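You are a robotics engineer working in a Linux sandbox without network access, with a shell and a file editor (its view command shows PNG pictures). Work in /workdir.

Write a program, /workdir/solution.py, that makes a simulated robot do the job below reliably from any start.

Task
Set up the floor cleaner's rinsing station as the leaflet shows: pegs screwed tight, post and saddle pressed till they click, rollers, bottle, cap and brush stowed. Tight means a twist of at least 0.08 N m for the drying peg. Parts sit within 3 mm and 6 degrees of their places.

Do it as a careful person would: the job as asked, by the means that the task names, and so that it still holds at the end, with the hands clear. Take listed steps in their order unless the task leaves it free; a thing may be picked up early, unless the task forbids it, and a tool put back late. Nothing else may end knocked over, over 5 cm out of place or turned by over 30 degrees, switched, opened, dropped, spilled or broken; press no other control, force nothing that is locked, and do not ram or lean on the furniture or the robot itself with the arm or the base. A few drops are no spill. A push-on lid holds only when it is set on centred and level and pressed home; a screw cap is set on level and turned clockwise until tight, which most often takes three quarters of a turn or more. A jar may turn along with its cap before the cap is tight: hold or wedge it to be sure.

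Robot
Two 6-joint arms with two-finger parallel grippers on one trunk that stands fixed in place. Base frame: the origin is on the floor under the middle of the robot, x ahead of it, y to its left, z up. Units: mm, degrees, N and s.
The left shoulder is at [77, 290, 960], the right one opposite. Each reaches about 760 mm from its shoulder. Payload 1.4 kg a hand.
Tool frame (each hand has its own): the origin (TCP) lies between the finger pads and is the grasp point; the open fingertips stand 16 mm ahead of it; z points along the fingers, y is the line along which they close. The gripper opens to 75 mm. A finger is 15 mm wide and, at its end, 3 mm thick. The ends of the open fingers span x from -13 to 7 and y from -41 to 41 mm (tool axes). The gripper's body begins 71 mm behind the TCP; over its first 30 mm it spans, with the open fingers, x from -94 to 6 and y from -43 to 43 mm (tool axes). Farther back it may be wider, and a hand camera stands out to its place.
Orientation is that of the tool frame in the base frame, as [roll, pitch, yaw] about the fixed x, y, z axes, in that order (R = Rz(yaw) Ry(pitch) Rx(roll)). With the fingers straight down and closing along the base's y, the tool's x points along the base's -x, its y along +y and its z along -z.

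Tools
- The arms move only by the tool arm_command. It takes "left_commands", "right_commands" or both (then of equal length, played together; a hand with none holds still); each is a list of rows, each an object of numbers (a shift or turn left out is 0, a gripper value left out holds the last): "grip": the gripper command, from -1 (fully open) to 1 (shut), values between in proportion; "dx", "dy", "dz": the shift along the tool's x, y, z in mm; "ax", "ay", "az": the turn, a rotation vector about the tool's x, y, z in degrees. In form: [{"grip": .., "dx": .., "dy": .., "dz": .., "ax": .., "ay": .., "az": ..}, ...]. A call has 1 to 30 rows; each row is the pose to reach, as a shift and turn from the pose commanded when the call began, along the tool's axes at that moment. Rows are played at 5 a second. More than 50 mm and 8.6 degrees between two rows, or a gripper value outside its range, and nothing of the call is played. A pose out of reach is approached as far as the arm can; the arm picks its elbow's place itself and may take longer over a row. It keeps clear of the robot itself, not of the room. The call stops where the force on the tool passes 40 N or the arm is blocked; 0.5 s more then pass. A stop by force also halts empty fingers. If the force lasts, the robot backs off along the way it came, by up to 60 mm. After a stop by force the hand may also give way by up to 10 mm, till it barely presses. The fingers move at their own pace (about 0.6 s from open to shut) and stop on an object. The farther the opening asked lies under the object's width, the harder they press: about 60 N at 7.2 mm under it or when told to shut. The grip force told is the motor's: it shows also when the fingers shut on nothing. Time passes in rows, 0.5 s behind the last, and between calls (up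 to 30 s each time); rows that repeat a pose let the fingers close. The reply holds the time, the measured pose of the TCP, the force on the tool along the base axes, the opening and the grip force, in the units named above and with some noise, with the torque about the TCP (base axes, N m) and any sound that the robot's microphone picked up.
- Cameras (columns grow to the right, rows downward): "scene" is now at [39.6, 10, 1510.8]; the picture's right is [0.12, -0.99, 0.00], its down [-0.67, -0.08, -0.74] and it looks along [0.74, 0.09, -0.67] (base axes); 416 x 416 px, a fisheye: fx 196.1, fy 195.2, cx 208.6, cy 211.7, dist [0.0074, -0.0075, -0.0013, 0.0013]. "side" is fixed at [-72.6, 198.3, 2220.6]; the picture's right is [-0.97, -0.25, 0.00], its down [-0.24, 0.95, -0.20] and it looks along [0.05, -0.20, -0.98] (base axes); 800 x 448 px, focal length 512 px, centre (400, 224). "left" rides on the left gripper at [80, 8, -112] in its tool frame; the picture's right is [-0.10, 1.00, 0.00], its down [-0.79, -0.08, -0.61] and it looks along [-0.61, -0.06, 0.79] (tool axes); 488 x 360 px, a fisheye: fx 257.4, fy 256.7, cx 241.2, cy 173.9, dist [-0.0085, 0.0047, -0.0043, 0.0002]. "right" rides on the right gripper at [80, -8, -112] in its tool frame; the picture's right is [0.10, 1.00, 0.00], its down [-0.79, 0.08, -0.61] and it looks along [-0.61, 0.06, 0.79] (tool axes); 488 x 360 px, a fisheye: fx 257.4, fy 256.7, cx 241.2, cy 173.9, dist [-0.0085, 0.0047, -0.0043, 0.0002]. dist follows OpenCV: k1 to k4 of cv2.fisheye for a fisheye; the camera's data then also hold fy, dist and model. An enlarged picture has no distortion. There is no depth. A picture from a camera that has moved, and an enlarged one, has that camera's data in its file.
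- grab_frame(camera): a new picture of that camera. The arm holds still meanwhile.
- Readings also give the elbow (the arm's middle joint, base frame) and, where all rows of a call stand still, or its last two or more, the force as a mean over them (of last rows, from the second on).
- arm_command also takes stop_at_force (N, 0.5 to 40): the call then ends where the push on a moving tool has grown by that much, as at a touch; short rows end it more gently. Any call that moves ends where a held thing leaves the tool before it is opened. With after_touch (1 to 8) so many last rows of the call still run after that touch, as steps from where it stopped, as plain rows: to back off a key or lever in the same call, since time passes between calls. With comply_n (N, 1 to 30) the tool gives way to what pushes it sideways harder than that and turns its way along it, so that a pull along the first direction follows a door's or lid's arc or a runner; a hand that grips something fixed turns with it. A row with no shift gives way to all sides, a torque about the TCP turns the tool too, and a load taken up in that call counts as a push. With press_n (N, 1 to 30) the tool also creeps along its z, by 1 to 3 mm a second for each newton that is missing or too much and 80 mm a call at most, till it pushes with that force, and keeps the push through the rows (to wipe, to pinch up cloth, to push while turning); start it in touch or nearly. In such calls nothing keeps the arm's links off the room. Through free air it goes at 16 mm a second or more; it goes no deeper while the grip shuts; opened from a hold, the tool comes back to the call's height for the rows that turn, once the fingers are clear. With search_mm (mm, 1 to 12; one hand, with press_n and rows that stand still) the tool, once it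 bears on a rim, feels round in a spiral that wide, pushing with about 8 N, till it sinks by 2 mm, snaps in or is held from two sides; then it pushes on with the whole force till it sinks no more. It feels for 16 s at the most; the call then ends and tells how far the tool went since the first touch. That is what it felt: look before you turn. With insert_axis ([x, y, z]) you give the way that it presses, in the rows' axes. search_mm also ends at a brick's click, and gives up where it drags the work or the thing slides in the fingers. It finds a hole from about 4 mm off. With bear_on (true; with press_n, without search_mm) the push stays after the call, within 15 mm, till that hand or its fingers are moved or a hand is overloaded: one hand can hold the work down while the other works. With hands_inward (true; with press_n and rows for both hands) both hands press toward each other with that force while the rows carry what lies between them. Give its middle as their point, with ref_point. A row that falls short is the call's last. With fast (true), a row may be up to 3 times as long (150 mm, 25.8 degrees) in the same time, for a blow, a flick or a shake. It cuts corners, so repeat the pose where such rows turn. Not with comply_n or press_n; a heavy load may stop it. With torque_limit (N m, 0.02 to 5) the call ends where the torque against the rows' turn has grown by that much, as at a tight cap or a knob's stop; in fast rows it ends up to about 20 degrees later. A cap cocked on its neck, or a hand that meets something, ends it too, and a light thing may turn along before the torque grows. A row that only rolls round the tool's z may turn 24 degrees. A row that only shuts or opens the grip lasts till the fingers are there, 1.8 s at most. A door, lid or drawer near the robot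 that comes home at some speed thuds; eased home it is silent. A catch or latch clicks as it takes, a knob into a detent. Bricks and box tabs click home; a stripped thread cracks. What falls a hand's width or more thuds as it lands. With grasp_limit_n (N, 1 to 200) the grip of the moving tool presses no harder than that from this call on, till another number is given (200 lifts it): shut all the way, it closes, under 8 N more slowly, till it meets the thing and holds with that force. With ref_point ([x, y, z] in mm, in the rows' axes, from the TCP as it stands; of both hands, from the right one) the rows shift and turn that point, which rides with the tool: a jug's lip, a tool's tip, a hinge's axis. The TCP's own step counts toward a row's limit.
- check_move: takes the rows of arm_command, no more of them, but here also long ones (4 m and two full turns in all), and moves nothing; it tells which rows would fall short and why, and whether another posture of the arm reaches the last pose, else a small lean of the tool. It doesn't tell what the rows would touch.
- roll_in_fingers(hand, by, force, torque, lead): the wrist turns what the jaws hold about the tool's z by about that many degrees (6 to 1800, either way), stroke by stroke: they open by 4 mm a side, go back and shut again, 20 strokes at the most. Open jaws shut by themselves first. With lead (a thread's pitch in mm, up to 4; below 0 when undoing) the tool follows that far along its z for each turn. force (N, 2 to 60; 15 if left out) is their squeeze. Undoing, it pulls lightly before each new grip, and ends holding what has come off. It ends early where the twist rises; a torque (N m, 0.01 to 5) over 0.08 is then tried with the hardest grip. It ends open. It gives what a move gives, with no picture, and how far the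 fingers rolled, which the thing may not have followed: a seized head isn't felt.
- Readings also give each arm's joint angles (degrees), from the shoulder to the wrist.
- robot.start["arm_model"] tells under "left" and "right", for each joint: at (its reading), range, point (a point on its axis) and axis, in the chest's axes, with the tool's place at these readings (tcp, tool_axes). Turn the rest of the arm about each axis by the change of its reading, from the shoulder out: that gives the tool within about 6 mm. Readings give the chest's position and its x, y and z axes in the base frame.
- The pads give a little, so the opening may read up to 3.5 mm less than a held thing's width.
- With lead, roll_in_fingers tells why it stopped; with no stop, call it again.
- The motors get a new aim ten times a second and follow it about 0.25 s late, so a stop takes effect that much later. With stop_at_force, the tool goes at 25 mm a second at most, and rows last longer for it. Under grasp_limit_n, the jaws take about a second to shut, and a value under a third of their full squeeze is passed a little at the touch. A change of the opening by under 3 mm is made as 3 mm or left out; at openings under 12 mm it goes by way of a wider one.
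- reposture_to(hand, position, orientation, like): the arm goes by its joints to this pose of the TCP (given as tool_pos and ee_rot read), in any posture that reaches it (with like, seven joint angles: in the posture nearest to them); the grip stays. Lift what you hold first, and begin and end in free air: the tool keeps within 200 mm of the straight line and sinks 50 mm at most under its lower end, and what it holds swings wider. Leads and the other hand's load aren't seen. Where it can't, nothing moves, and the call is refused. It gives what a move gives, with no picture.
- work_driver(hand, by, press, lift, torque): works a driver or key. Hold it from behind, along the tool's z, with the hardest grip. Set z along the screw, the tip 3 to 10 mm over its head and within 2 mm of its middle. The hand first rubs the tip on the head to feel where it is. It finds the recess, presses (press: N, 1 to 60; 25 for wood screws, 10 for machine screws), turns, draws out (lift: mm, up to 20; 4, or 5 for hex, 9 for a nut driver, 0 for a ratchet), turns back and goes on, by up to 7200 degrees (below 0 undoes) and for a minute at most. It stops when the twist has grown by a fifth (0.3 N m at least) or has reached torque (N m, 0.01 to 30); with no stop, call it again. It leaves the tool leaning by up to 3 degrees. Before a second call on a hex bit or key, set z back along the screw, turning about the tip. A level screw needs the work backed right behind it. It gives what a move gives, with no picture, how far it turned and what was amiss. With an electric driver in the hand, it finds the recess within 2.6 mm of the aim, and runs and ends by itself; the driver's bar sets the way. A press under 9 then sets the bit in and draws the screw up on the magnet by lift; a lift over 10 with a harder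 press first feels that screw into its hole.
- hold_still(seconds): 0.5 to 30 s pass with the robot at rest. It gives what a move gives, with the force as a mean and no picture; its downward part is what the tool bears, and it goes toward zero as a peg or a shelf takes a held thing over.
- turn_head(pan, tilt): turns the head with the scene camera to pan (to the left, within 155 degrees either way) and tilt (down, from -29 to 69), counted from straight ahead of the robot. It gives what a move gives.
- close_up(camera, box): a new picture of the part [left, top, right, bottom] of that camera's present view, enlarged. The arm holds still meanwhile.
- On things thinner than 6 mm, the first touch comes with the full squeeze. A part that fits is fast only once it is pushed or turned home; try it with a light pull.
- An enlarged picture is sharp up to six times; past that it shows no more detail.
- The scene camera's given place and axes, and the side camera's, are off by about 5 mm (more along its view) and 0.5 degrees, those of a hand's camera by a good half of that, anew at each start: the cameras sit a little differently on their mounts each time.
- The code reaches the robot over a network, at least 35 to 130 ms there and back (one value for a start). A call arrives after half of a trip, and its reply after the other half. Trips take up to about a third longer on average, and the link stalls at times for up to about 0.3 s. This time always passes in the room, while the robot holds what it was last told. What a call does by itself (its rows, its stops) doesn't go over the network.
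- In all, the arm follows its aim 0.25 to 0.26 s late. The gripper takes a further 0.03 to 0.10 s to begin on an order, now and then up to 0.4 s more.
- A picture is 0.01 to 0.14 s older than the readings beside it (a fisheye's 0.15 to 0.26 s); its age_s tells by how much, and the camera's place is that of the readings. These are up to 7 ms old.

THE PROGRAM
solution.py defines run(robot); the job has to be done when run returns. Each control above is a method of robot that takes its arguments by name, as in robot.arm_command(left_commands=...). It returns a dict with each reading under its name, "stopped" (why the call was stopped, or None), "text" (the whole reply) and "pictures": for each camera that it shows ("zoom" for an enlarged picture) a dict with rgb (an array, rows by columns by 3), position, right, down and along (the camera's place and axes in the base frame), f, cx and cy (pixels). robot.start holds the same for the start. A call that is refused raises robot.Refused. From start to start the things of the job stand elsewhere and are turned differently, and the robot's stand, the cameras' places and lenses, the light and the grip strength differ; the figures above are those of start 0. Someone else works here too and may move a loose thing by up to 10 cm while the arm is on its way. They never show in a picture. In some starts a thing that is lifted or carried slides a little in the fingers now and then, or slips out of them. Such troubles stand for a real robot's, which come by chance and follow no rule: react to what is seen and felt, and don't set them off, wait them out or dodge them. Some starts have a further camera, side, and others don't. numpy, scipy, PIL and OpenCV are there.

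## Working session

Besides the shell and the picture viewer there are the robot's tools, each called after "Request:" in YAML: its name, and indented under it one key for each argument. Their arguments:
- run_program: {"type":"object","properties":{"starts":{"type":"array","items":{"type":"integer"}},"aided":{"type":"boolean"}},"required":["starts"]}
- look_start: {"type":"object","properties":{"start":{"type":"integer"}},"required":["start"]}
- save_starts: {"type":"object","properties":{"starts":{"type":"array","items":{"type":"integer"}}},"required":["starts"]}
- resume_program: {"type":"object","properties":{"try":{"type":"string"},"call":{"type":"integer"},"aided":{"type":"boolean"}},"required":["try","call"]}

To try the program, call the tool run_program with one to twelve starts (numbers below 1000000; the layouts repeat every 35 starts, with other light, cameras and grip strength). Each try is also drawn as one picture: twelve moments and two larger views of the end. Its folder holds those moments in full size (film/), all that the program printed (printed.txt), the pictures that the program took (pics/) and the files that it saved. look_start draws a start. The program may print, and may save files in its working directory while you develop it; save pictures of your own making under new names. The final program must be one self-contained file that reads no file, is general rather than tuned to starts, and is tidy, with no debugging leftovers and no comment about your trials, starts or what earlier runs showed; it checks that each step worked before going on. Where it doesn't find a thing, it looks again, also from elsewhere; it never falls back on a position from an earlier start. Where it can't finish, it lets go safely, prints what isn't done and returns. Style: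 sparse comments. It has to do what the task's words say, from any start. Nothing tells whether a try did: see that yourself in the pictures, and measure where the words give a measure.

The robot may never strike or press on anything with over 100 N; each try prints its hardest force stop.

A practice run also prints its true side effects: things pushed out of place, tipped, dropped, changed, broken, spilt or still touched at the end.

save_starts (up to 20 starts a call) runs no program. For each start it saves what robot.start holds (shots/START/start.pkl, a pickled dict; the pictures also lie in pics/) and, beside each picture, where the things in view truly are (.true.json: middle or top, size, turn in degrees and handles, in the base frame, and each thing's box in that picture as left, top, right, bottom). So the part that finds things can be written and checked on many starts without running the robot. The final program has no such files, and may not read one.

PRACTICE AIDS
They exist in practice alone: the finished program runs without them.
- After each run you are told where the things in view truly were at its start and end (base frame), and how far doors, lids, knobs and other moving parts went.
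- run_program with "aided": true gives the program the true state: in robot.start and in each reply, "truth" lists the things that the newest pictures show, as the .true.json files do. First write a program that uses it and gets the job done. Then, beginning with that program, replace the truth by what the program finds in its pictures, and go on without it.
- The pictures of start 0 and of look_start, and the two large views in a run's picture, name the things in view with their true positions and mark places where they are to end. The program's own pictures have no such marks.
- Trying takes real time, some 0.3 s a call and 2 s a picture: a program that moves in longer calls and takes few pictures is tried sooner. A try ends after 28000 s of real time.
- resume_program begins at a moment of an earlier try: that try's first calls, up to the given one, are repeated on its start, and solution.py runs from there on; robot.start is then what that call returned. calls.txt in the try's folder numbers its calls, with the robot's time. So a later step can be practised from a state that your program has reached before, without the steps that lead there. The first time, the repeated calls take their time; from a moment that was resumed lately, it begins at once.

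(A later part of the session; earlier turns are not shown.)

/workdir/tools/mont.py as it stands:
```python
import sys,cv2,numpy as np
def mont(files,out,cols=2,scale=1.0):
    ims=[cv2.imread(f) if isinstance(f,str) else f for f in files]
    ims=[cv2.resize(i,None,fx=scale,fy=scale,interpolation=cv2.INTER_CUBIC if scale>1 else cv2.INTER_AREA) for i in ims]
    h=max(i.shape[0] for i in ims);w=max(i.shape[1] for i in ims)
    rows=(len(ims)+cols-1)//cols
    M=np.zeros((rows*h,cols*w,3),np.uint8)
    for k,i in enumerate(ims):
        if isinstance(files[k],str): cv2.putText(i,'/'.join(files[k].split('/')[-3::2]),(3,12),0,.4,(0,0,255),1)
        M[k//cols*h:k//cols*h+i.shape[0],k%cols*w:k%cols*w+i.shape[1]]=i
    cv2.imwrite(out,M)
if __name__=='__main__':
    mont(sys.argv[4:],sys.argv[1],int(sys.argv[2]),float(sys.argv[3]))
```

View /workdir/v/a.png

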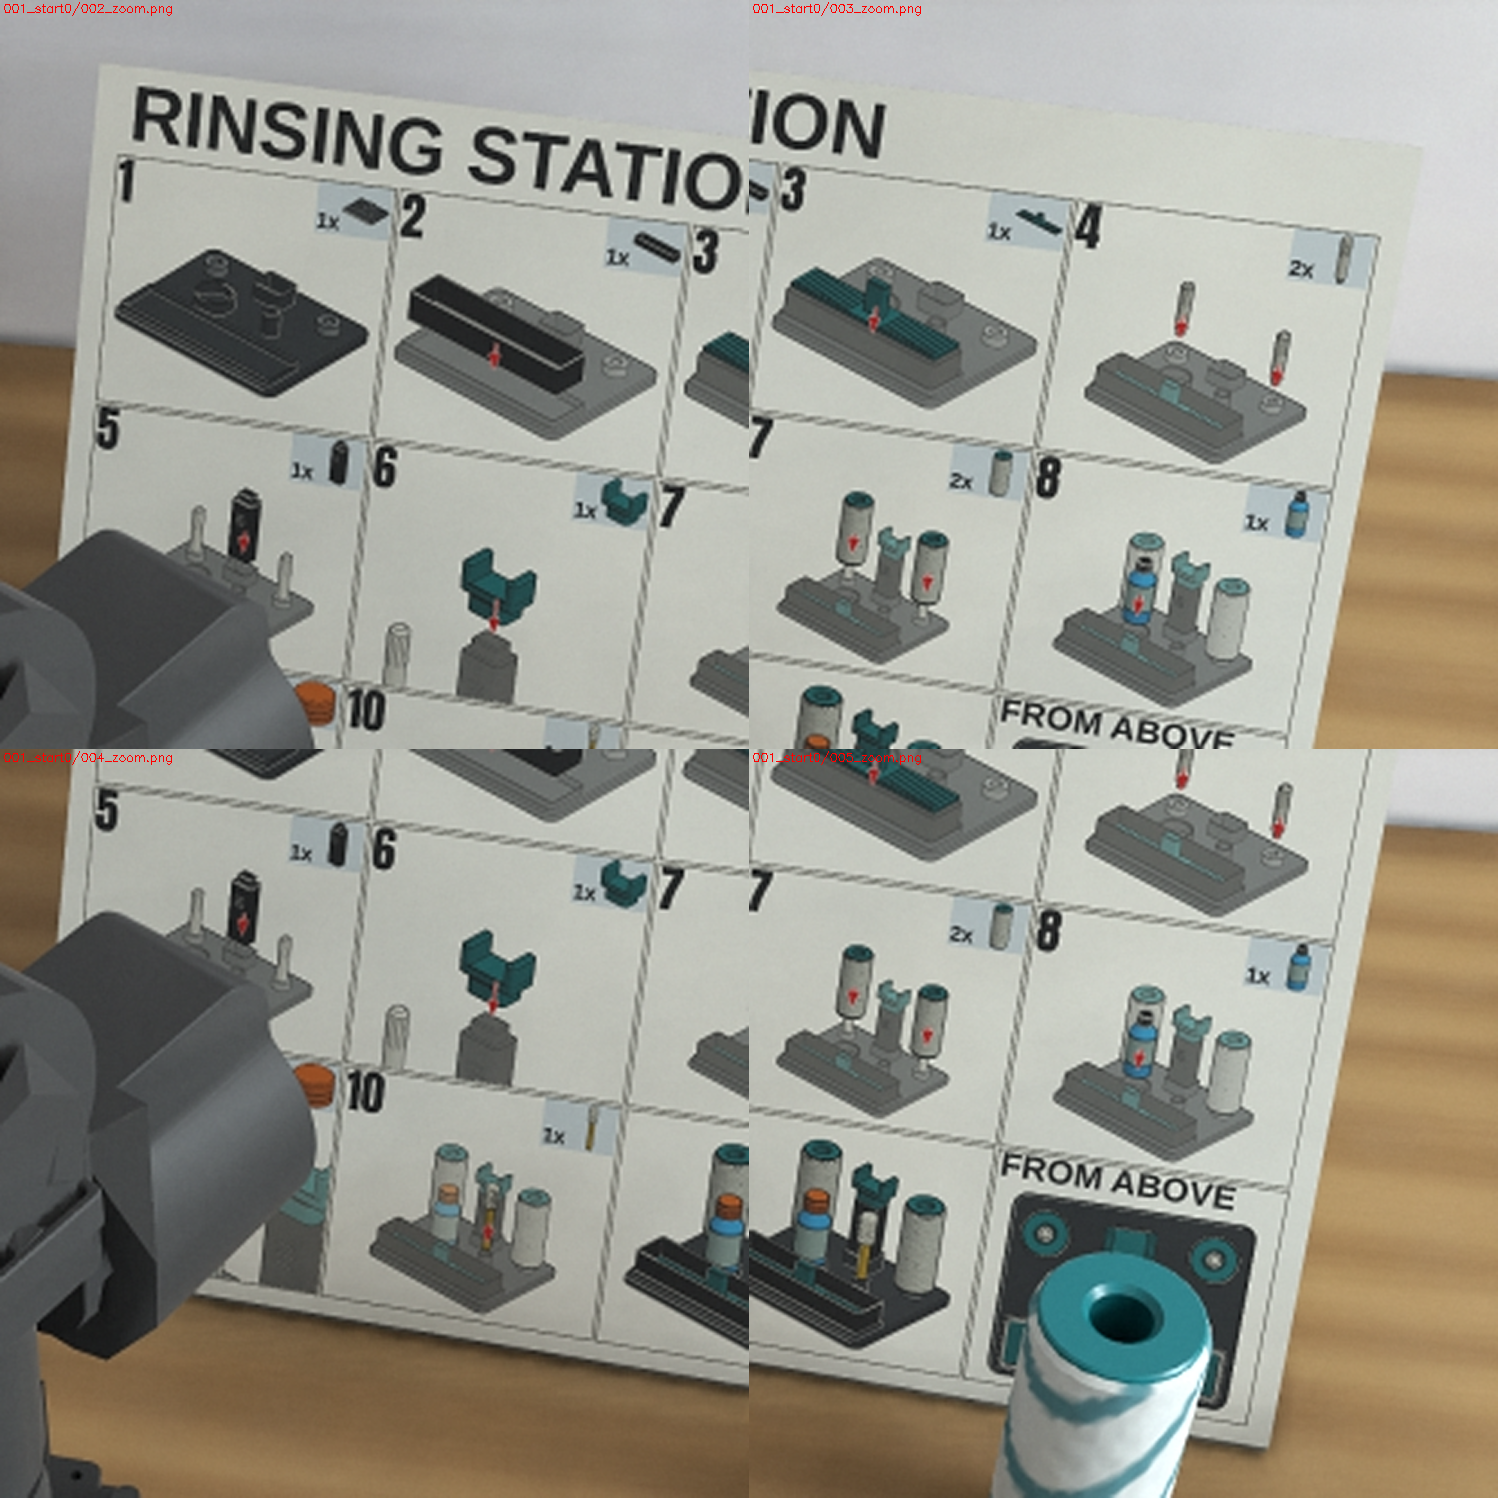

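View /workdir/v/b.png

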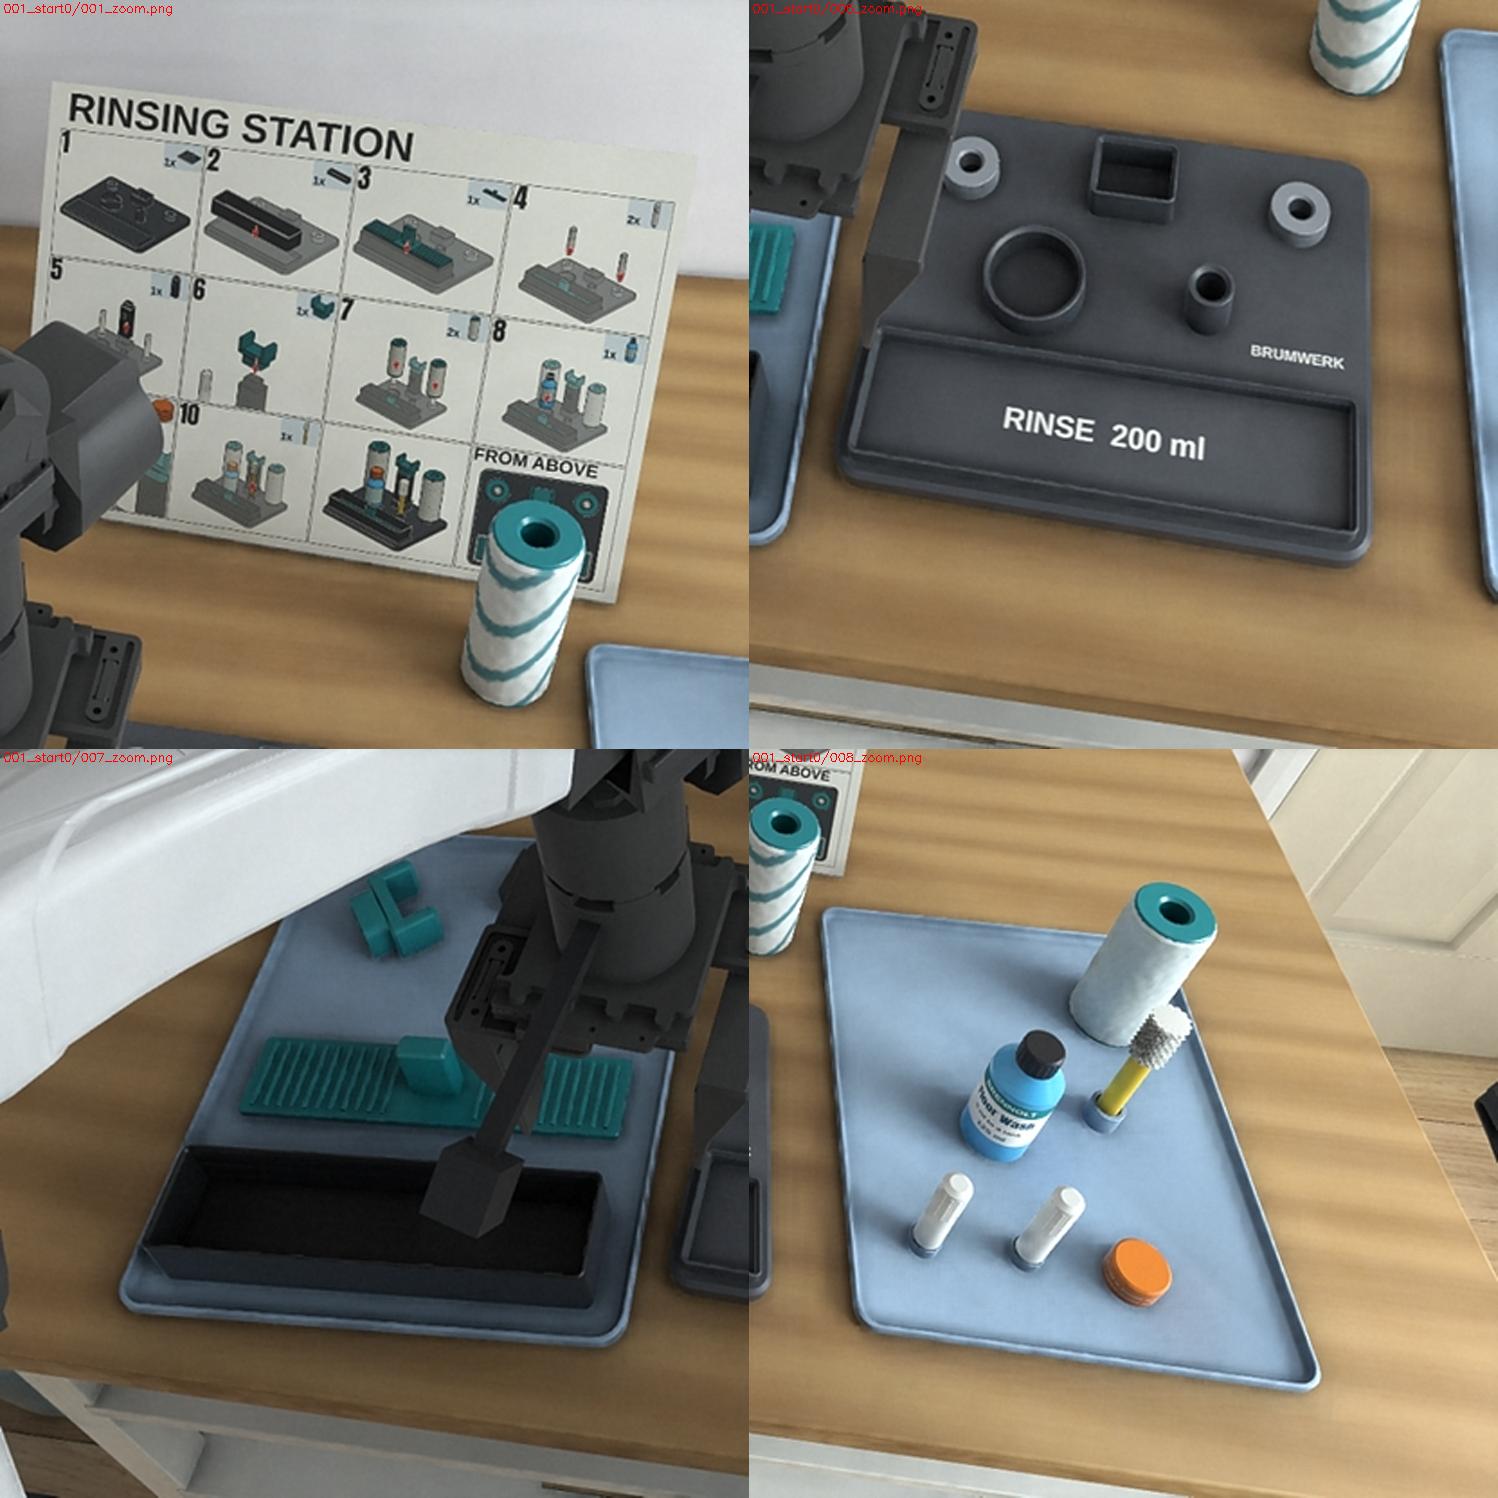

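View /workdir/v/c.png

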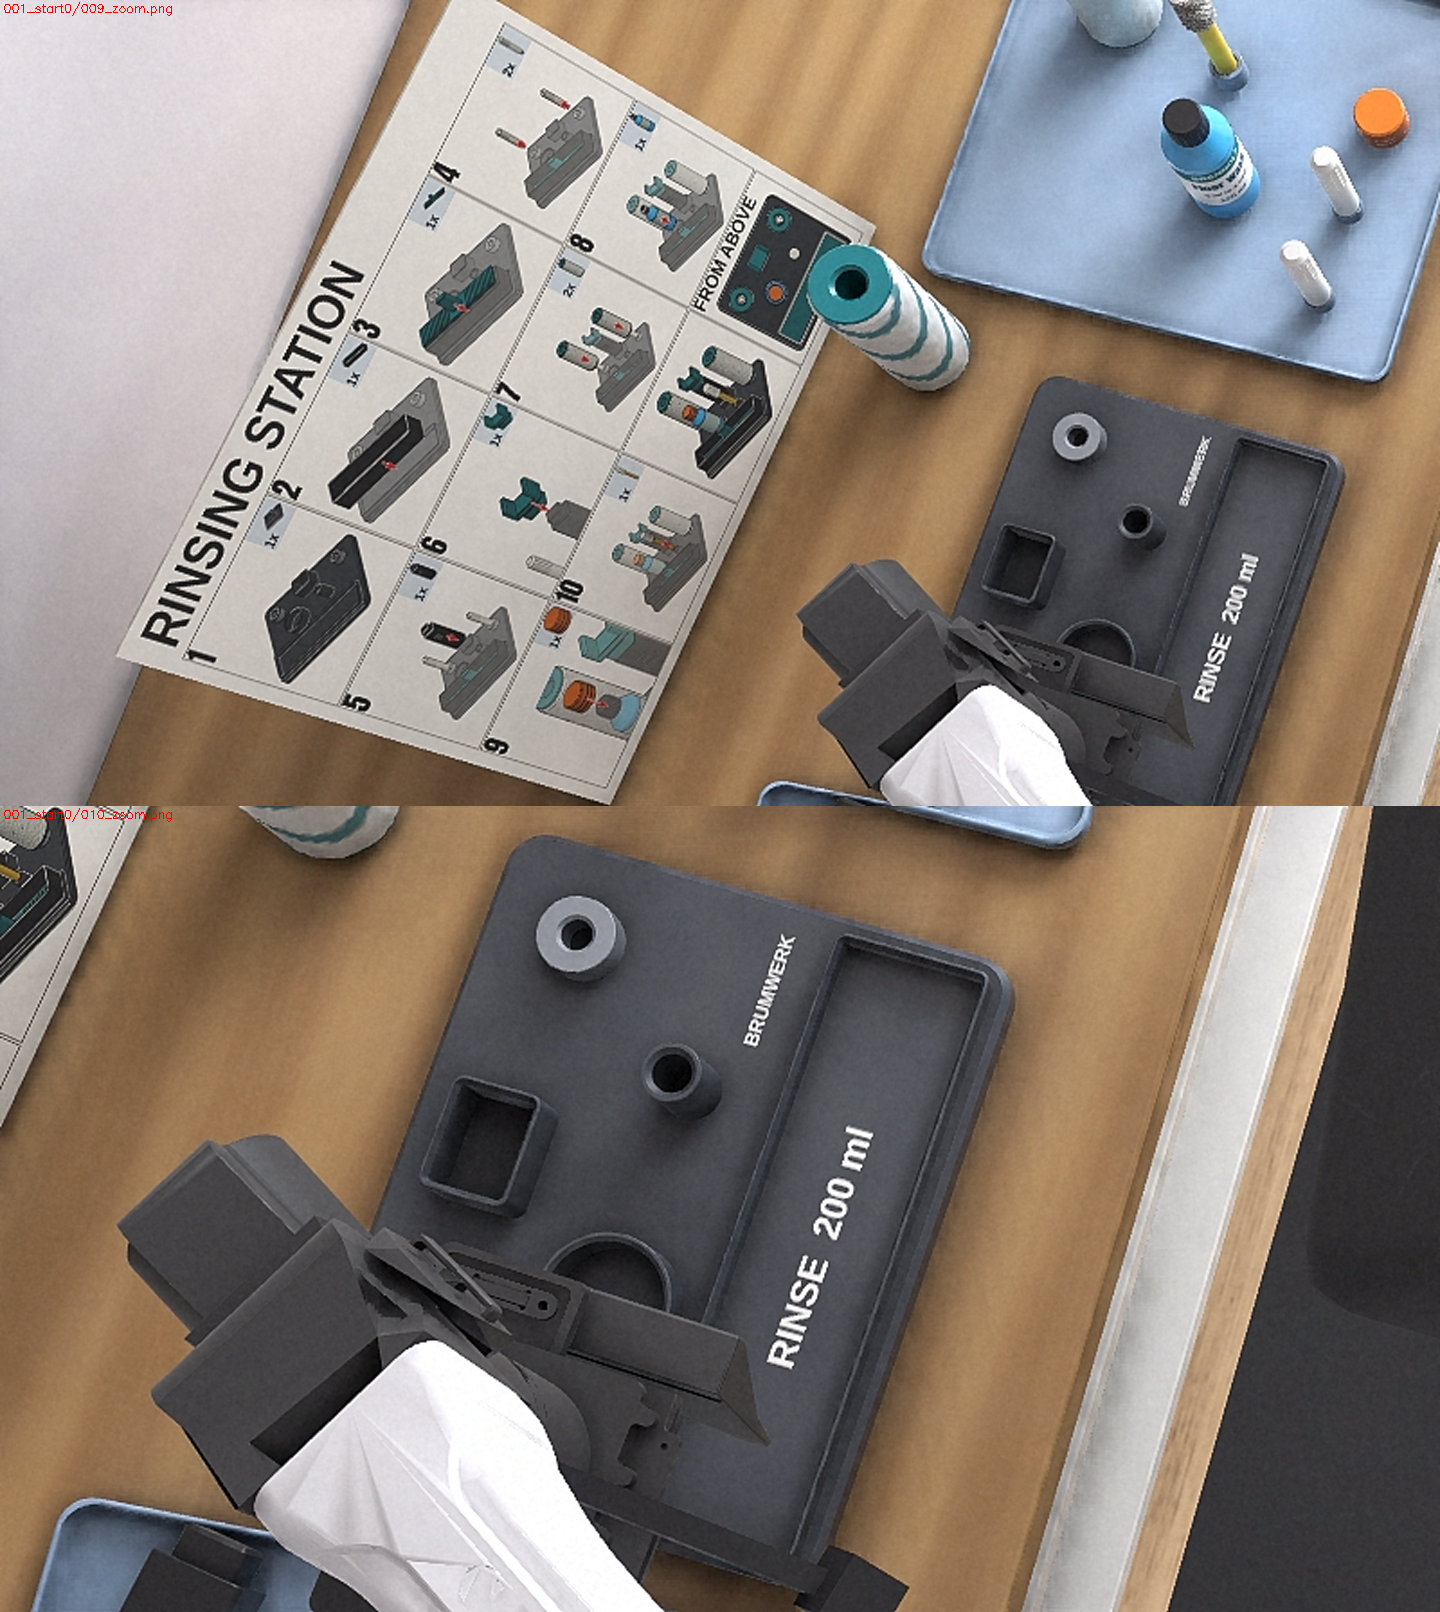

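```bash
cd /workdir; cat > tools/lay.py <<'E'
import pickle,json,glob,sys
import numpy as np
for s in map(int,sys.argv[1:]):
    d=pickle.load(open(f'shots/{s}/start.pkl','rb'))
    T={}
    for f in glob.glob(f'shots/{s}/pics/*.true.json'):
        for t in json.load(open(f))['things']: T[(t['name'],tuple(t['centre']))]=t
    print('==',s,list(d['pictures']),d['chest position'],d['chest axes'][0],d['left_tool_pos'],d['right_tool_pos'],d['head pan, tilt'])
    print('; '.join(f"{k[0].split()[-1]} {[int(x) for x in t['centre']]} y{int(t['yaw'])}"+(f" t{t['tilt']}" if t['tilt'] else '') for k,t in sorted(T.items())))
E
python3 tools/lay.py $(seq 0 19); python3 - <<'E'
import json,glob,collections
S=collections.defaultdict(set)
for f in glob.glob('/workdir/shots/*/pics/*.true.json'):
    for t in json.load(open(f))['things']: S[(t['name'],tuple(t['size']))].add(int(f.split('/')[3]))
for k in sorted(S): print(k,sorted(S[k]))
E
python3 - <<'E'
import cv2,sys
sys.path.insert(0,'/workdir/tools')
from mont import mont
ims=[]
for s in range(20):
    i=cv2.imread(f'/workdir/shots/{s}/pics/000_scene.png')[150:350,60:360].copy()
    cv2.putText(i,str(s),(3,15),0,.6,(0,0,255),2); ims.append(i)
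mont(ims,'/workdir/v/a.png',4,1.4)
E
```

```text
== 0 ['scene', 'right', 'left', 'side'] [-0.2, 0.0, 960.0] [1.0, 0.0004, 0.0] [304.2, 139.9, 962.5] [256.0, -472.0, 962.4] [6.6, 42.1]
brush [468, -365, 811] y-90; peg [362, -290, 790] y-90; peg [362, -224, 790] y-90; roller [555, -391, 813] y-5; roller [608, -124, 809] y88; cap [356, -356, 755] y143; post [555, 241, 759] y-9 t90; saddle [530, 374, 760] y40 t90; tray [444, 308, 746] y-87; tray [467, -315, 752] y-90; trough [326, 301, 765] y-87; plate [418, 306, 770] y-87; bottle [448, -286, 803] y-128; foot [422, 8, 765] y-92
== 1 ['scene', 'right', 'left', 'side'] [-0.3, 0.0, 960.1] [1.0, 0.0004, 0.0] [308.6, 126.7, 963.2] [262.5, -463.8, 961.3] [23.8, 52.4]
brush [404, -315, 811] y-90; peg [297, -241, 790] y-90; peg [297, -175, 790] y-90; leaflet [739, 80, 873] y-104; roller [490, -333, 813] y-88; roller [626, -228, 809] y-79; cap [364, -269, 755] y-169; post [502, 347, 759] y-166 t90; saddle [533, 418, 760] y-86 t90; tray [397, 409, 746] y-97; tray [402, -265, 752] y-90; trough [298, 436, 765] y86; plate [371, 412, 770] y-97; bottle [404, -203, 803] y-90; foot [371, 40, 765] y162
== 2 ['scene', 'right', 'left', 'side'] [-0.1, 0.0, 959.9] [1.0, 0.0004, 0.0] [266.1, 64.8, 987.5] [299.9, -550.8, 961.9] [8.0, 43.7]
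brush [453, -371, 811] y-92; peg [348, -294, 790] y-92; peg [350, -228, 790] y-92; roller [559, -379, 813] y-92; roller [586, -265, 813] y-12; cap [353, -345, 755] y82; post [639, 264, 755] y-4 t90; saddle [540, 369, 760] y-176 t90; tray [433, 310, 746] y-90; tray [452, -321, 752] y-92; trough [333, 310, 765] y-94; plate [407, 310, 770] y-90; bottle [440, -308, 803] y80; foot [466, -12, 765] y-98
== 3 ['scene', 'right', 'left', 'side'] [-0.0, 0.2, 960.0] [1.0, 0.0004, 0.0] [313.4, 114.6, 963.2] [307.0, -128.3, 962.5] [20.0, 43.2]
brush [470, -317, 811] y-87; peg [357, -182, 790] y-87; peg [360, -248, 790] y-87; roller [571, -173, 813] y24; roller [603, -344, 813] y174; cap [382, -318, 755] y-114; post [541, 314, 807] y-89; saddle [588, 417, 760] y94 t90; tray [454, 367, 746] y-89; tray [466, -267, 752] y-87; trough [336, 365, 765] y-89; plate [458, 379, 770] y-77; bottle [461, -263, 803] y165; foot [429, 46, 765] y18
== 4 ['scene', 'right', 'left', 'side'] [-0.2, 0.1, 959.9] [1.0, 0.0, 0.0] [288.7, 422.7, 962.0] [344.7, -272.3, 962.9] [17.5, 68.8]
brush [411, -358, 811] y-91; peg [305, -281, 790] y-91; peg [307, -215, 790] y-91; roller [534, -355, 813] y32; roller [544, -264, 813] y114; cap [341, -381, 755] y150; post [521, 348, 759] y178 t90; saddle [471, 272, 760] y-28 t90; tray [397, 304, 746] y-86; tray [410, -308, 752] y-91; trough [279, 295, 765] y-86; plate [371, 302, 770] y-86; bottle [386, -289, 803] y56; foot [350, -10, 765] y11
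== 5 ['scene', 'right', 'left', 'side'] [0.0, -0.0, 960.1] [1.0, 0.0, 0.0] [328.8, 221.7, 961.2] [289.9, -423.3, 1019.1] [5.9, 49.9]
brush [454, -265, 811] y-90; peg [347, -191, 790] y-90; peg [347, -125, 790] y-90; roller [539, -299, 813] y87; roller [615, -34, 809] y-142; cap [498, -200, 755] y104; post [514, 358, 759] y153 t90; saddle [522, 470, 767] y-90; tray [452, -215, 752] y-90; tray [452, 415, 746] y-90; trough [334, 415, 765] y-90; plate [426, 415, 770] y-90; bottle [407, -196, 803] y-126; foot [413, 119, 765] y-88
== 6 ['scene', 'right', 'left', 'side'] [-0.0, -0.1, 960.0] [1.0, 0.0, 0.0] [290.8, 164.7, 985.0] [274.6, -443.0, 959.3] [30.7, 68.8]
brush [504, -265, 811] y-90; peg [397, -191, 790] y-90; peg [397, -125, 790] y-90; roller [563, -257, 813] y-173; roller [607, -118, 813] y-27; cap [390, -299, 755] y-2; post [609, 348, 759] y-18 t90; saddle [594, 447, 760] y84 t90; tray [493, 429, 746] y-95; tray [502, -215, 752] y-90; trough [375, 439, 765] y-95; plate [500, 448, 770] y-97; bottle [508, -168, 803] y11; foot [489, 102, 765] y-101
== 7 ['scene', 'right', 'left', 'side'] [-0.2, -0.1, 960.1] [1.0, 0.0, 0.0] [317.6, 108.7, 962.4] [323.5, -227.6, 1018.8] [-2.7, 47.1]
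brush [435, -341, 811] y-90; peg [328, -268, 790] y-90; peg [328, -202, 790] y-90; roller [502, -363, 813] y17; roller [653, -260, 809] y137; cap [324, -364, 755] y154; post [555, 276, 759] y168 t90; saddle [523, 342, 767] y-91; tray [433, -291, 752] y-90; tray [452, 289, 746] y-91; trough [334, 291, 765] y-91; plate [426, 289, 770] y-91; bottle [448, -279, 803] y-108; foot [441, -13, 765] y-3
== 8 ['scene', 'right', 'left', 'side'] [-0.1, -0.2, 959.7] [1.0, 0.0004, 0.0] [308.5, 133.9, 984.0] [261.9, -461.1, 1012.8] [-3.8, 68.4]
brush [499, -308, 811] y-86; peg [382, -176, 790] y-86; peg [387, -242, 790] y-86; roller [575, -287, 813] y140; roller [613, -169, 813] y93; cap [433, -339, 755] y-173; post [589, 329, 759] y-98 t90; saddle [629, 417, 760] y-180 t90; tray [493, -258, 752] y-86; tray [505, 362, 746] y-94; trough [387, 371, 765] y-94; plate [479, 364, 770] y-94; bottle [367, -300, 803] y115; foot [516, 49, 765] y-89
== 9 ['scene', 'right', 'left', 'side'] [-0.0, -0.1, 960.2] [1.0, 0.0, 0.0] [316.5, 102.1, 963.5] [342.3, -196.0, 962.3] [6.4, 66.9]
brush [454, -415, 811] y-90; peg [347, -341, 790] y-90; peg [347, -275, 790] y-90; roller [581, -434, 813] y-101; roller [620, -189, 809] y-12; cap [353, -450, 755] y151; post [570, 231, 759] y170 t90; saddle [578, 323, 760] y-16 t90; tray [446, 314, 746] y-96; tray [452, -365, 752] y-90; trough [328, 325, 765] y-96; plate [463, 305, 770] y78; bottle [483, -329, 803] y-113; foot [379, -56, 765] y-88
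== 10 ['scene', 'right', 'left', 'side'] [0.1, -0.1, 960.1] [1.0, 0.0, 0.0] [321.4, 87.0, 963.6] [343.4, -194.6, 962.4] [-25.2, 62.8]
brush [404, -415, 811] y-90; peg [297, -341, 790] y-90; peg [297, -275, 790] y-90; leaflet [748, 12, 873] y-79; roller [467, -402, 813] y6; roller [653, -336, 809] y-24; cap [397, -330, 755] y179; post [513, 254, 759] y-173 t90; saddle [559, 326, 760] y97 t90; tray [402, -365, 752] y-90; tray [426, 275, 746] y-87; trough [308, 268, 765] y-87; plate [400, 273, 770] y-87; bottle [470, -297, 803] y-34; foot [408, -88, 765] y4
== 11 ['scene', 'right', 'left', 'side'] [0.1, -0.2, 960.1] [1.0, 0.0, 0.0] [259.2, 463.8, 1020.3] [309.2, -123.5, 962.4] [-8.1, 68.8]
brush [444, -321, 811] y-95; peg [344, -238, 790] y-95; peg [349, -172, 790] y-95; roller [509, -307, 813] y152; roller [547, -208, 813] y-22; cap [385, -281, 755] y164; post [571, 311, 759] y-163 t90; saddle [581, 405, 760] y56 t90; tray [446, -271, 752] y-95; tray [461, 385, 746] y-93; trough [344, 393, 765] y-93; plate [435, 387, 770] y-93; bottle [454, -209, 803] y-95; foot [449, 54, 765] y-84
== 12 ['scene', 'right', 'left', 'side'] [0.1, -0.1, 960.1] [1.0, 0.0004, 0.0] [305.5, 379.1, 960.9] [302.6, -252.5, 963.2] [-24.5, 62.8]
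brush [374, -470, 811] y-87; peg [261, -336, 790] y-87; peg [264, -402, 790] y-87; leaflet [689, -67, 873] y-93; roller [452, -346, 813] y-121; roller [462, -494, 813] y0; cap [323, -450, 755] y19; post [504, 149, 759] y4 t90; saddle [504, 271, 760] y132 t90; tray [370, -421, 752] y-87; tray [377, 216, 746] y-92; trough [259, 221, 765] y-92; plate [351, 217, 770] y-92; bottle [336, -352, 803] y172; foot [287, -98, 765] y102
== 13 ['scene', 'right', 'left', 'side'] [-0.1, -0.1, 960.0] [1.0, 0.0, 0.0] [264.4, 457.1, 960.9] [259.1, -473.1, 961.3] [-14.8, 60.6]
brush [513, -326, 811] y-93; peg [410, -247, 790] y-93; peg [413, -181, 790] y-93; roller [577, -333, 813] y-139; roller [634, -188, 813] y6; cap [407, -299, 755] y45; post [610, 439, 759] y157 t90; saddle [622, 349, 760] y83 t90; tray [488, 365, 746] y-89; tray [513, -276, 752] y-93; trough [370, 363, 765] y-89; plate [505, 372, 770] y-111; bottle [498, -273, 803] y80; foot [449, 35, 765] y-85
== 14 ['scene', 'right', 'left', 'side'] [0.0, 0.1, 960.0] [1.0, 0.0, 0.0] [272.4, 26.4, 964.4] [339.7, -201.7, 962.7] [-11.2, 56.6]
brush [446, -433, 811] y-93; peg [343, -354, 790] y-93; peg [346, -288, 790] y-93; leaflet [754, -151, 873] y-91; roller [542, -322, 813] y-33; roller [552, -427, 813] y124; cap [308, -410, 755] y-180; post [618, 206, 759] y5 t90; saddle [606, 309, 760] y-19 t90; tray [446, -383, 752] y-93; tray [477, 266, 746] y-87; trough [359, 259, 765] y-87; plate [451, 264, 770] y-87; bottle [450, -352, 803] y-145; foot [425, -54, 765] y-101
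== 15 ['scene', 'right', 'left', 'side'] [-0.1, 0.0, 960.0] [1.0, 0.0, 0.0] [298.1, 397.0, 961.9] [331.5, -279.4, 1012.4] [6.0, 68.8]
brush [347, -423, 811] y-98; peg [251, -335, 790] y-98; peg [260, -270, 790] y-98; roller [420, -432, 813] y172; roller [457, -338, 813] y150; cap [229, -436, 755] y119; post [481, 305, 759] y-20 t90; saddle [432, 328, 767] y-93; tray [351, -374, 752] y-98; tray [359, 276, 746] y-93; trough [241, 283, 765] y-93; plate [333, 278, 770] y-93; bottle [316, -323, 803] y-163; foot [368, -57, 765] y-88
== 16 ['scene', 'right', 'left', 'side'] [-0.1, 0.0, 960.0] [1.0, 0.0004, 0.0] [272.3, 25.6, 963.1] [269.8, -287.7, 1001.6] [-22.0, 68.8]
brush [359, -475, 811] y-91; peg [254, -399, 790] y-91; peg [255, -333, 790] y-91; roller [441, -406, 813] y-110; roller [465, -482, 813] y-91; cap [213, -472, 755] y-123; post [435, 161, 759] y-74 t90; saddle [459, 265, 760] y-73 t90; tray [342, 232, 746] y-92; tray [358, -425, 752] y-91; trough [224, 236, 765] y-92; plate [316, 233, 770] y-92; bottle [342, -398, 803] y67; foot [365, -86, 765] y-83
== 17 ['scene', 'right', 'left', 'side'] [-0.0, -0.1, 959.8] [1.0, 0.0, 0.0] [321.9, 95.6, 962.4] [252.2, -476.2, 961.2] [9.2, 48.6]
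brush [457, -373, 811] y-87; peg [344, -238, 790] y-87; peg [347, -304, 790] y-87; roller [508, -291, 813] y112; roller [591, -137, 809] y104; cap [353, -375, 755] y33; post [553, 337, 759] y151 t90; saddle [607, 303, 760] y87 t90; tray [453, -323, 752] y-87; tray [469, 342, 746] y-91; trough [351, 344, 765] y-91; plate [443, 342, 770] y-91; bottle [413, -255, 803] y-20; foot [442, 29, 765] y2
== 18 ['scene', 'right', 'left', 'side'] [-0.2, -0.0, 959.9] [1.0, 0.0, 0.0] [267.3, 58.2, 1009.2] [333.5, -210.6, 962.8] [5.1, 42.0]
brush [397, -433, 811] y-92; peg [293, -354, 790] y-92; peg [295, -289, 790] y-92; roller [501, -427, 813] y50; roller [559, -182, 809] y-174; cap [345, -424, 755] y-96; post [482, 241, 807] y-86; saddle [469, 326, 760] y53 t90; tray [393, 290, 746] y-86; tray [397, -383, 752] y-92; trough [276, 281, 765] y-86; plate [367, 288, 770] y-86; bottle [413, -359, 803] y52; foot [377, -42, 765] y-83
== 19 ['scene', 'right', 'left', 'side'] [-0.0, 0.0, 960.2] [1.0, 0.0004, 0.0] [347.7, 189.7, 961.9] [263.4, -72.8, 987.3] [15.1, 68.8]
brush [366, -271, 811] y-97; peg [269, -185, 790] y-97; peg [277, -119, 790] y-97; leaflet [677, 96, 873] y-87; roller [434, -283, 813] y121; roller [513, -160, 813] y-70; cap [293, -292, 755] y98; post [451, 374, 759] y140 t90; saddle [445, 445, 760] y164 t90; tray [349, 436, 746] y-99; tray [370, -222, 752] y-97; trough [233, 455, 765] y-99; plate [324, 441, 770] y-99; bottle [363, -218, 803] y-109; foot [377, 100, 765] y-86
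('cleaning brush', (23.0, 23.0, 134.0)) [0, 1, 2, 3, 4, 5, 6, 7, 8, 9, 10, 11, 12, 13, 14, 15, 16, 17, 18, 19]
('drying peg', (18.0, 18.0, 92.0)) [0, 1, 2, 3, 4, 5, 6, 7, 8, 9, 10, 11, 12, 13, 14, 15, 16, 17, 18, 19]
('leaflet', (420.0, 193.0, 265.0)) [1, 10, 12, 14, 19]
('long roller', (57.0, 54.0, 139.0)) [0, 1, 2, 3, 4, 5, 6, 7, 8, 9, 10, 11, 12, 13, 14, 15, 16, 17, 18, 19]
('measuring cap', (35.0, 35.0, 22.0)) [0, 1, 2, 3, 4, 5, 6, 7, 8, 9, 10, 11, 12, 13, 14, 15, 16, 17, 18, 19]
('parking post', (40.0, 30.0, 126.0)) [0, 1, 2, 3, 4, 5, 6, 7, 8, 9, 10, 11, 12, 13, 14, 15, 16, 17, 18, 19]
('parking saddle', (56.0, 31.0, 46.0)) [0, 1, 2, 3, 4, 5, 6, 7, 8, 9, 10, 11, 12, 13, 14, 15, 16, 17, 18, 19]
('parts tray', (280.0, 330.0, 12.0)) [0, 1, 2, 3, 4, 5, 6, 7, 8, 9, 10, 11, 12, 13, 14, 15, 16, 17, 18, 19]
('parts tray', (280.0, 330.0, 24.0)) [0, 1, 2, 3, 4, 5, 6, 7, 8, 9, 10, 11, 12, 13, 14, 15, 16, 17, 18, 19]
('rinsing trough', (240.0, 58.0, 42.0)) [0, 1, 2, 3, 4, 5, 6, 7, 8, 9, 10, 11, 12, 13, 14, 15, 16, 17, 18, 19]
('scrubbing plate', (232.0, 50.0, 52.0)) [0, 1, 2, 3, 4, 5, 6, 7, 8, 9, 10, 11, 12, 13, 14, 15, 16, 17, 18, 19]
('small floor wash bottle', (46.0, 46.0, 119.0)) [0, 1, 2, 3, 4, 5, 6, 7, 8, 9, 10, 11, 12, 13, 14, 15, 16, 17, 18, 19]
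('station foot', (264.0, 216.0, 50.0)) [0, 1, 2, 3, 4, 5, 6, 7, 8, 9, 10, 11, 12, 13, 14, 15, 16, 17, 18, 19]
```

View /workdir/v/a.png

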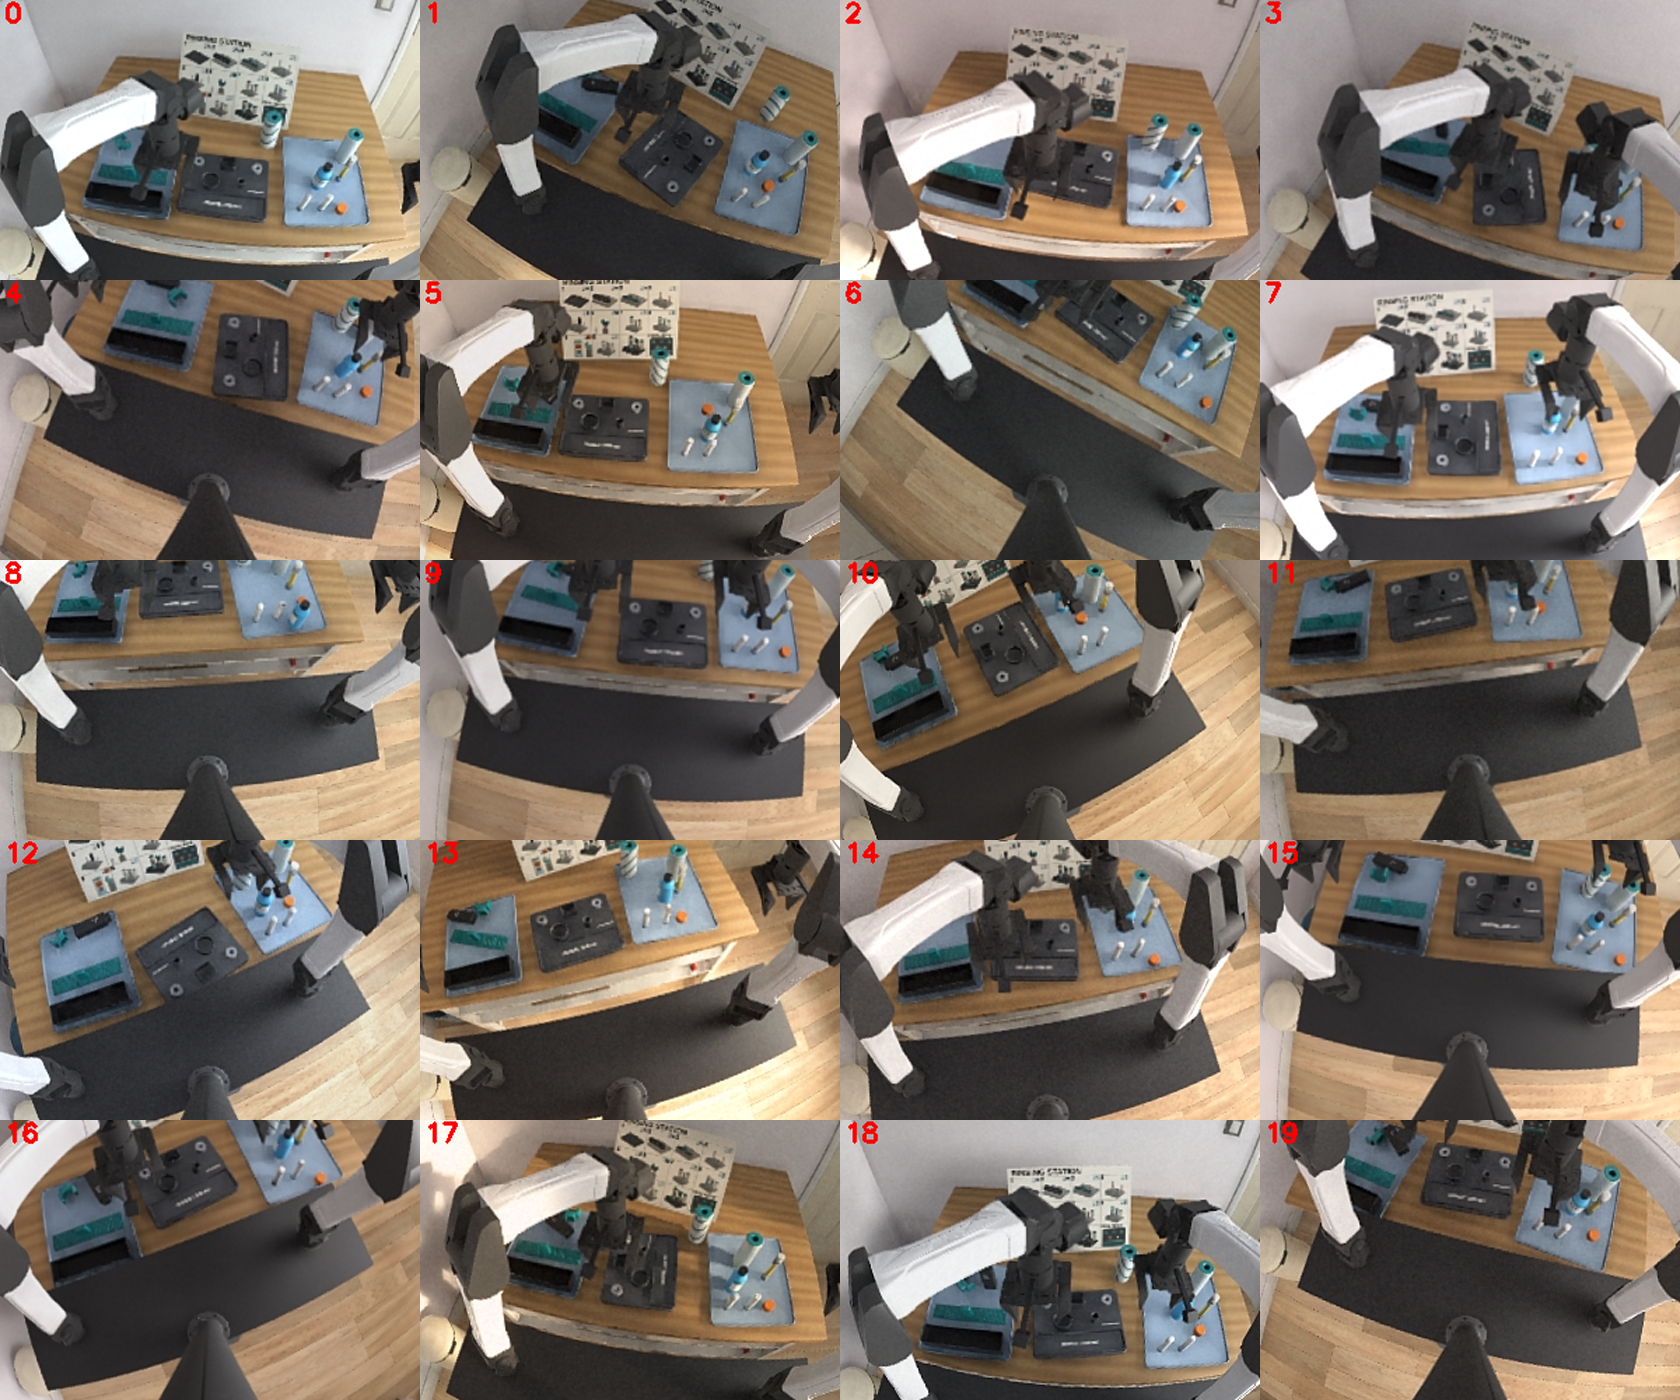

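```bash
cd /workdir; mkdir -p src exp; python3 - <<'E'
import pickle,numpy as np
from scipy.spatial.transform import Rotation as Ro
np.set_printoptions(precision=2,suppress=True,linewidth=200)
for s in (0,5):
  d=pickle.load(open(f'shots/{s}/start.pkl','rb'))
  for h in('left','right'):
    m=d['arm_model'][h]
    P=np.array(m['point']);A=np.array(m['axis']);q=np.array(m['at']);t=np.array(m['tcp']);R=np.array(m['tool_axes']).T
    q0=[0,0,0,90,90,90,0]
    for j in range(6,-1,-1):
        if j==2: continue
        r=Ro.from_rotvec(A[j]/np.linalg.norm(A[j])*np.radians(q0[j]-q[j])).as_matrix()
        P[j+1:]=(P[j+1:]-P[j])@r.T+P[j];A[j+1:]=A[j+1:]@r.T;t=r@(t-P[j])+P[j];R=r@R
    print(s,h,P.round(1).tolist(),A.round(3).tolist(),t,R.round(3).tolist())
for s in range(20):
  d=pickle.load(open(f'shots/{s}/start.pkl','rb'))
  o=[]
  for h in('left','right'):
    p=d['pictures'][h];R=Ro.from_euler('xyz',d[h+'_ee_rot'],degrees=True).as_matrix()
    o+=[R.T@(p['position']-d[h+'_tool_pos']),p['f'],p['cx'],p['cy']]
  p=d['pictures']['scene']
  print(s,*o,p['position'],p['f'],p['cx'],p['cy'],p['rgb'].shape)
E
```

```text
0 left [[60.0, 300.0, -40.9], [80.0, 299.9, 0.0], [80.0, 299.9, 0.0], [80.0, 300.0, 264.0], [325.0, 299.9, 324.0], [364.5, 300.0, 250.0], [325.1, 300.0, 214.7]] [[0.0, 0.0, -1.0], [0.0, 1.0, 0.0], [0.0, 0.0, 0.0], [0.0, 1.0, 0.0], [0.0, 1.0, 0.0], [1.0, -0.0, 0.0], [0.0, -0.0, 1.0]] [281.03 300.06  83.75] [[-1.0, 0.0, -0.0], [0.0, 1.0, 0.0], [0.0, 0.0, -1.0]]
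0 right [[60.0, -300.0, -40.9], [80.0, -300.0, 0.0], [80.0, -300.0, 0.0], [80.0, -300.0, 264.0], [325.0, -300.0, 324.0], [364.5, -300.0, 250.0], [325.0, -300.0, 214.7]] [[0.0, 0.0, 1.0], [-0.0, 1.0, 0.0], [0.0, 0.0, 0.0], [-0.0, 1.0, 0.0], [-0.0, 1.0, -0.0], [-1.0, -0.0, -0.0], [-0.0, 0.0, -1.0]] [ 280.97 -300.02   83.72] [[-1.0, -0.0, -0.0], [-0.0, 1.0, 0.0], [-0.0, 0.0, -1.0]]
5 left [[60.0, 300.0, -40.9], [80.0, 300.0, 0.0], [80.0, 300.0, 0.0], [80.0, 300.0, 264.0], [325.0, 299.9, 324.0], [364.5, 300.0, 250.0], [325.0, 300.0, 214.7]] [[0.0, 0.0, -1.0], [0.0, 1.0, 0.0], [0.0, 0.0, 0.0], [0.0, 1.0, 0.0], [0.0, 1.0, 0.0], [1.0, -0.0, 0.0], [-0.0, -0.0, 1.0]] [281.02 300.04  83.7 ] [[-1.0, 0.0, 0.0], [0.0, 1.0, 0.0], [-0.0, -0.0, -1.0]]
5 right [[60.0, -300.0, -40.9], [80.0, -300.0, 0.0], [80.0, -300.0, 0.0], [80.0, -300.0, 263.9], [325.1, -300.0, 323.9], [364.5, -300.0, 249.9], [325.0, -300.0, 214.7]] [[0.0, 0.0, 1.0], [0.0, 1.0, 0.0], [0.0, 0.0, 0.0], [0.0, 1.0, -0.0], [0.0, 1.0, -0.0], [-1.0, 0.0, 0.0], [-0.0, -0.0, -1.0]] [ 280.99 -300.04   83.69] [[-1.0, -0.0, -0.0], [-0.0, 1.0, -0.0], [0.0, -0.0, -1.0]]
0 [  79.11    7.79 -111.55] 257.4 241.2 173.9 [  81.08   -7.52 -111.43] 257.4 241.2 173.9 [  39.6   10.  1510.8] 196.1 208.6 211.7 (416, 416, 3)
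1 [  79.32    7.01 -111.78] 257.4 241.2 173.9 [  79.79   -6.84 -111.95] 257.4 241.2 173.9 [  24.4   31.1 1496.1] 196.1 208.6 211.7 (416, 416, 3)
2 [  80.83    7.36 -111.62] 257.4 241.2 173.9 [  79.29   -7.85 -111.6 ] 257.4 241.2 173.9 [  38.    11.8 1508.4] 196.1 208.6 211.7 (416, 416, 3)
3 [  80.21    8.48 -111.81] 257.4 241.2 173.9 [  80.41   -8.53 -111.56] 257.4 241.2 173.9 [  34.2   29.3 1509.2] 196.1 208.6 211.7 (416, 416, 3)
4 [  80.88    7.79 -112.09] 257.4 241.2 173.9 [  78.88   -8.15 -111.61] 257.4 241.2 173.9 [   8.5   17.2 1476.9] 196.1 208.6 211.7 (416, 416, 3)
5 [  80.4     8.53 -111.95] 257.4 241.2 173.9 [  79.5    -8.59 -111.26] 257.4 241.2 173.9 [  33.     8.2 1499.6] 196.1 208.6 211.7 (416, 416, 3)
6 [  80.71    7.95 -111.92] 257.4 241.2 173.9 [  79.39   -8.2  -111.6 ] 257.4 241.2 173.9 [   3.2   29.1 1476.8] 196.1 208.6 211.7 (416, 416, 3)
7 [  79.8     6.93 -112.06] 257.4 241.2 173.9 [  80.09   -6.96 -111.49] 257.4 241.2 173.9 [  35.9   -3.9 1503.5] 196.1 208.6 211.7 (416, 416, 3)
8 [  80.57    7.38 -111.73] 257.4 241.2 173.9 [  78.61   -7.64 -110.96] 257.4 241.2 173.9 [  11.5   -3.9 1477.2] 196.1 208.6 211.7 (416, 416, 3)
9 [  79.24    8.1  -111.97] 257.4 241.2 173.9 [  80.87   -7.65 -111.61] 257.4 241.2 173.9 [  13.3    6.7 1478.7] 196.1 208.6 211.7 (416, 416, 3)
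10 [  79.23    8.54 -112.11] 257.4 241.2 173.9 [  81.27   -8.15 -111.59] 257.4 241.2 173.9 [  12.8  -27.7 1483.3] 196.1 208.6 211.7 (416, 416, 3)
11 [  79.16    7.8  -111.76] 257.4 241.2 173.9 [  80.99   -7.52 -111.31] 257.4 241.2 173.9 [  10.7   -8.1 1476.9] 196.1 208.6 211.7 (416, 416, 3)
12 [  80.57    8.22 -112.26] 257.4 241.2 173.9 [  79.59   -8.61 -111.77] 257.4 241.2 173.9 [  13.1  -26.9 1483.2] 196.1 208.6 211.7 (416, 416, 3)
13 [  79.97    8.61 -111.86] 257.4 241.2 173.9 [  80.26   -8.97 -111.78] 257.4 241.2 173.9 [  19.5  -17.2 1485.8] 196.1 208.6 211.7 (416, 416, 3)
14 [  80.65    8.42 -111.84] 257.4 241.2 173.9 [  79.68   -9.06 -111.45] 257.4 241.2 173.9 [  25.   -14.  1490.6] 196.1 208.6 211.7 (416, 416, 3)
15 [  80.37    7.22 -112.04] 257.4 241.2 173.9 [  79.4    -7.32 -111.64] 257.4 241.2 173.9 [  10.9    6.  1476.9] 196.1 208.6 211.7 (416, 416, 3)
16 [  80.65    7.62 -111.98] 257.4 241.2 173.9 [  79.08   -7.95 -111.51] 257.4 241.2 173.9 [   7.   -21.4 1476.9] 196.1 208.6 211.7 (416, 416, 3)
17 [  79.1     8.32 -111.93] 257.4 241.2 173.9 [  81.29   -8.29 -111.81] 257.4 241.2 173.9 [  33.5   12.8 1501.3] 196.1 208.6 211.7 (416, 416, 3)
18 [  80.53    8.46 -111.42] 257.4 241.2 173.9 [  79.39   -8.41 -111.85] 257.4 241.2 173.9 [  39.8    7.7 1510.9] 196.1 208.6 211.7 (416, 416, 3)
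19 [  80.51    8.39 -111.85] 257.4 241.2 173.9 [  79.95   -8.98 -111.7 ] 257.4 241.2 173.9 [   9.2   14.9 1476.9] 196.1 208.6 211.7 (416, 416, 3)
```

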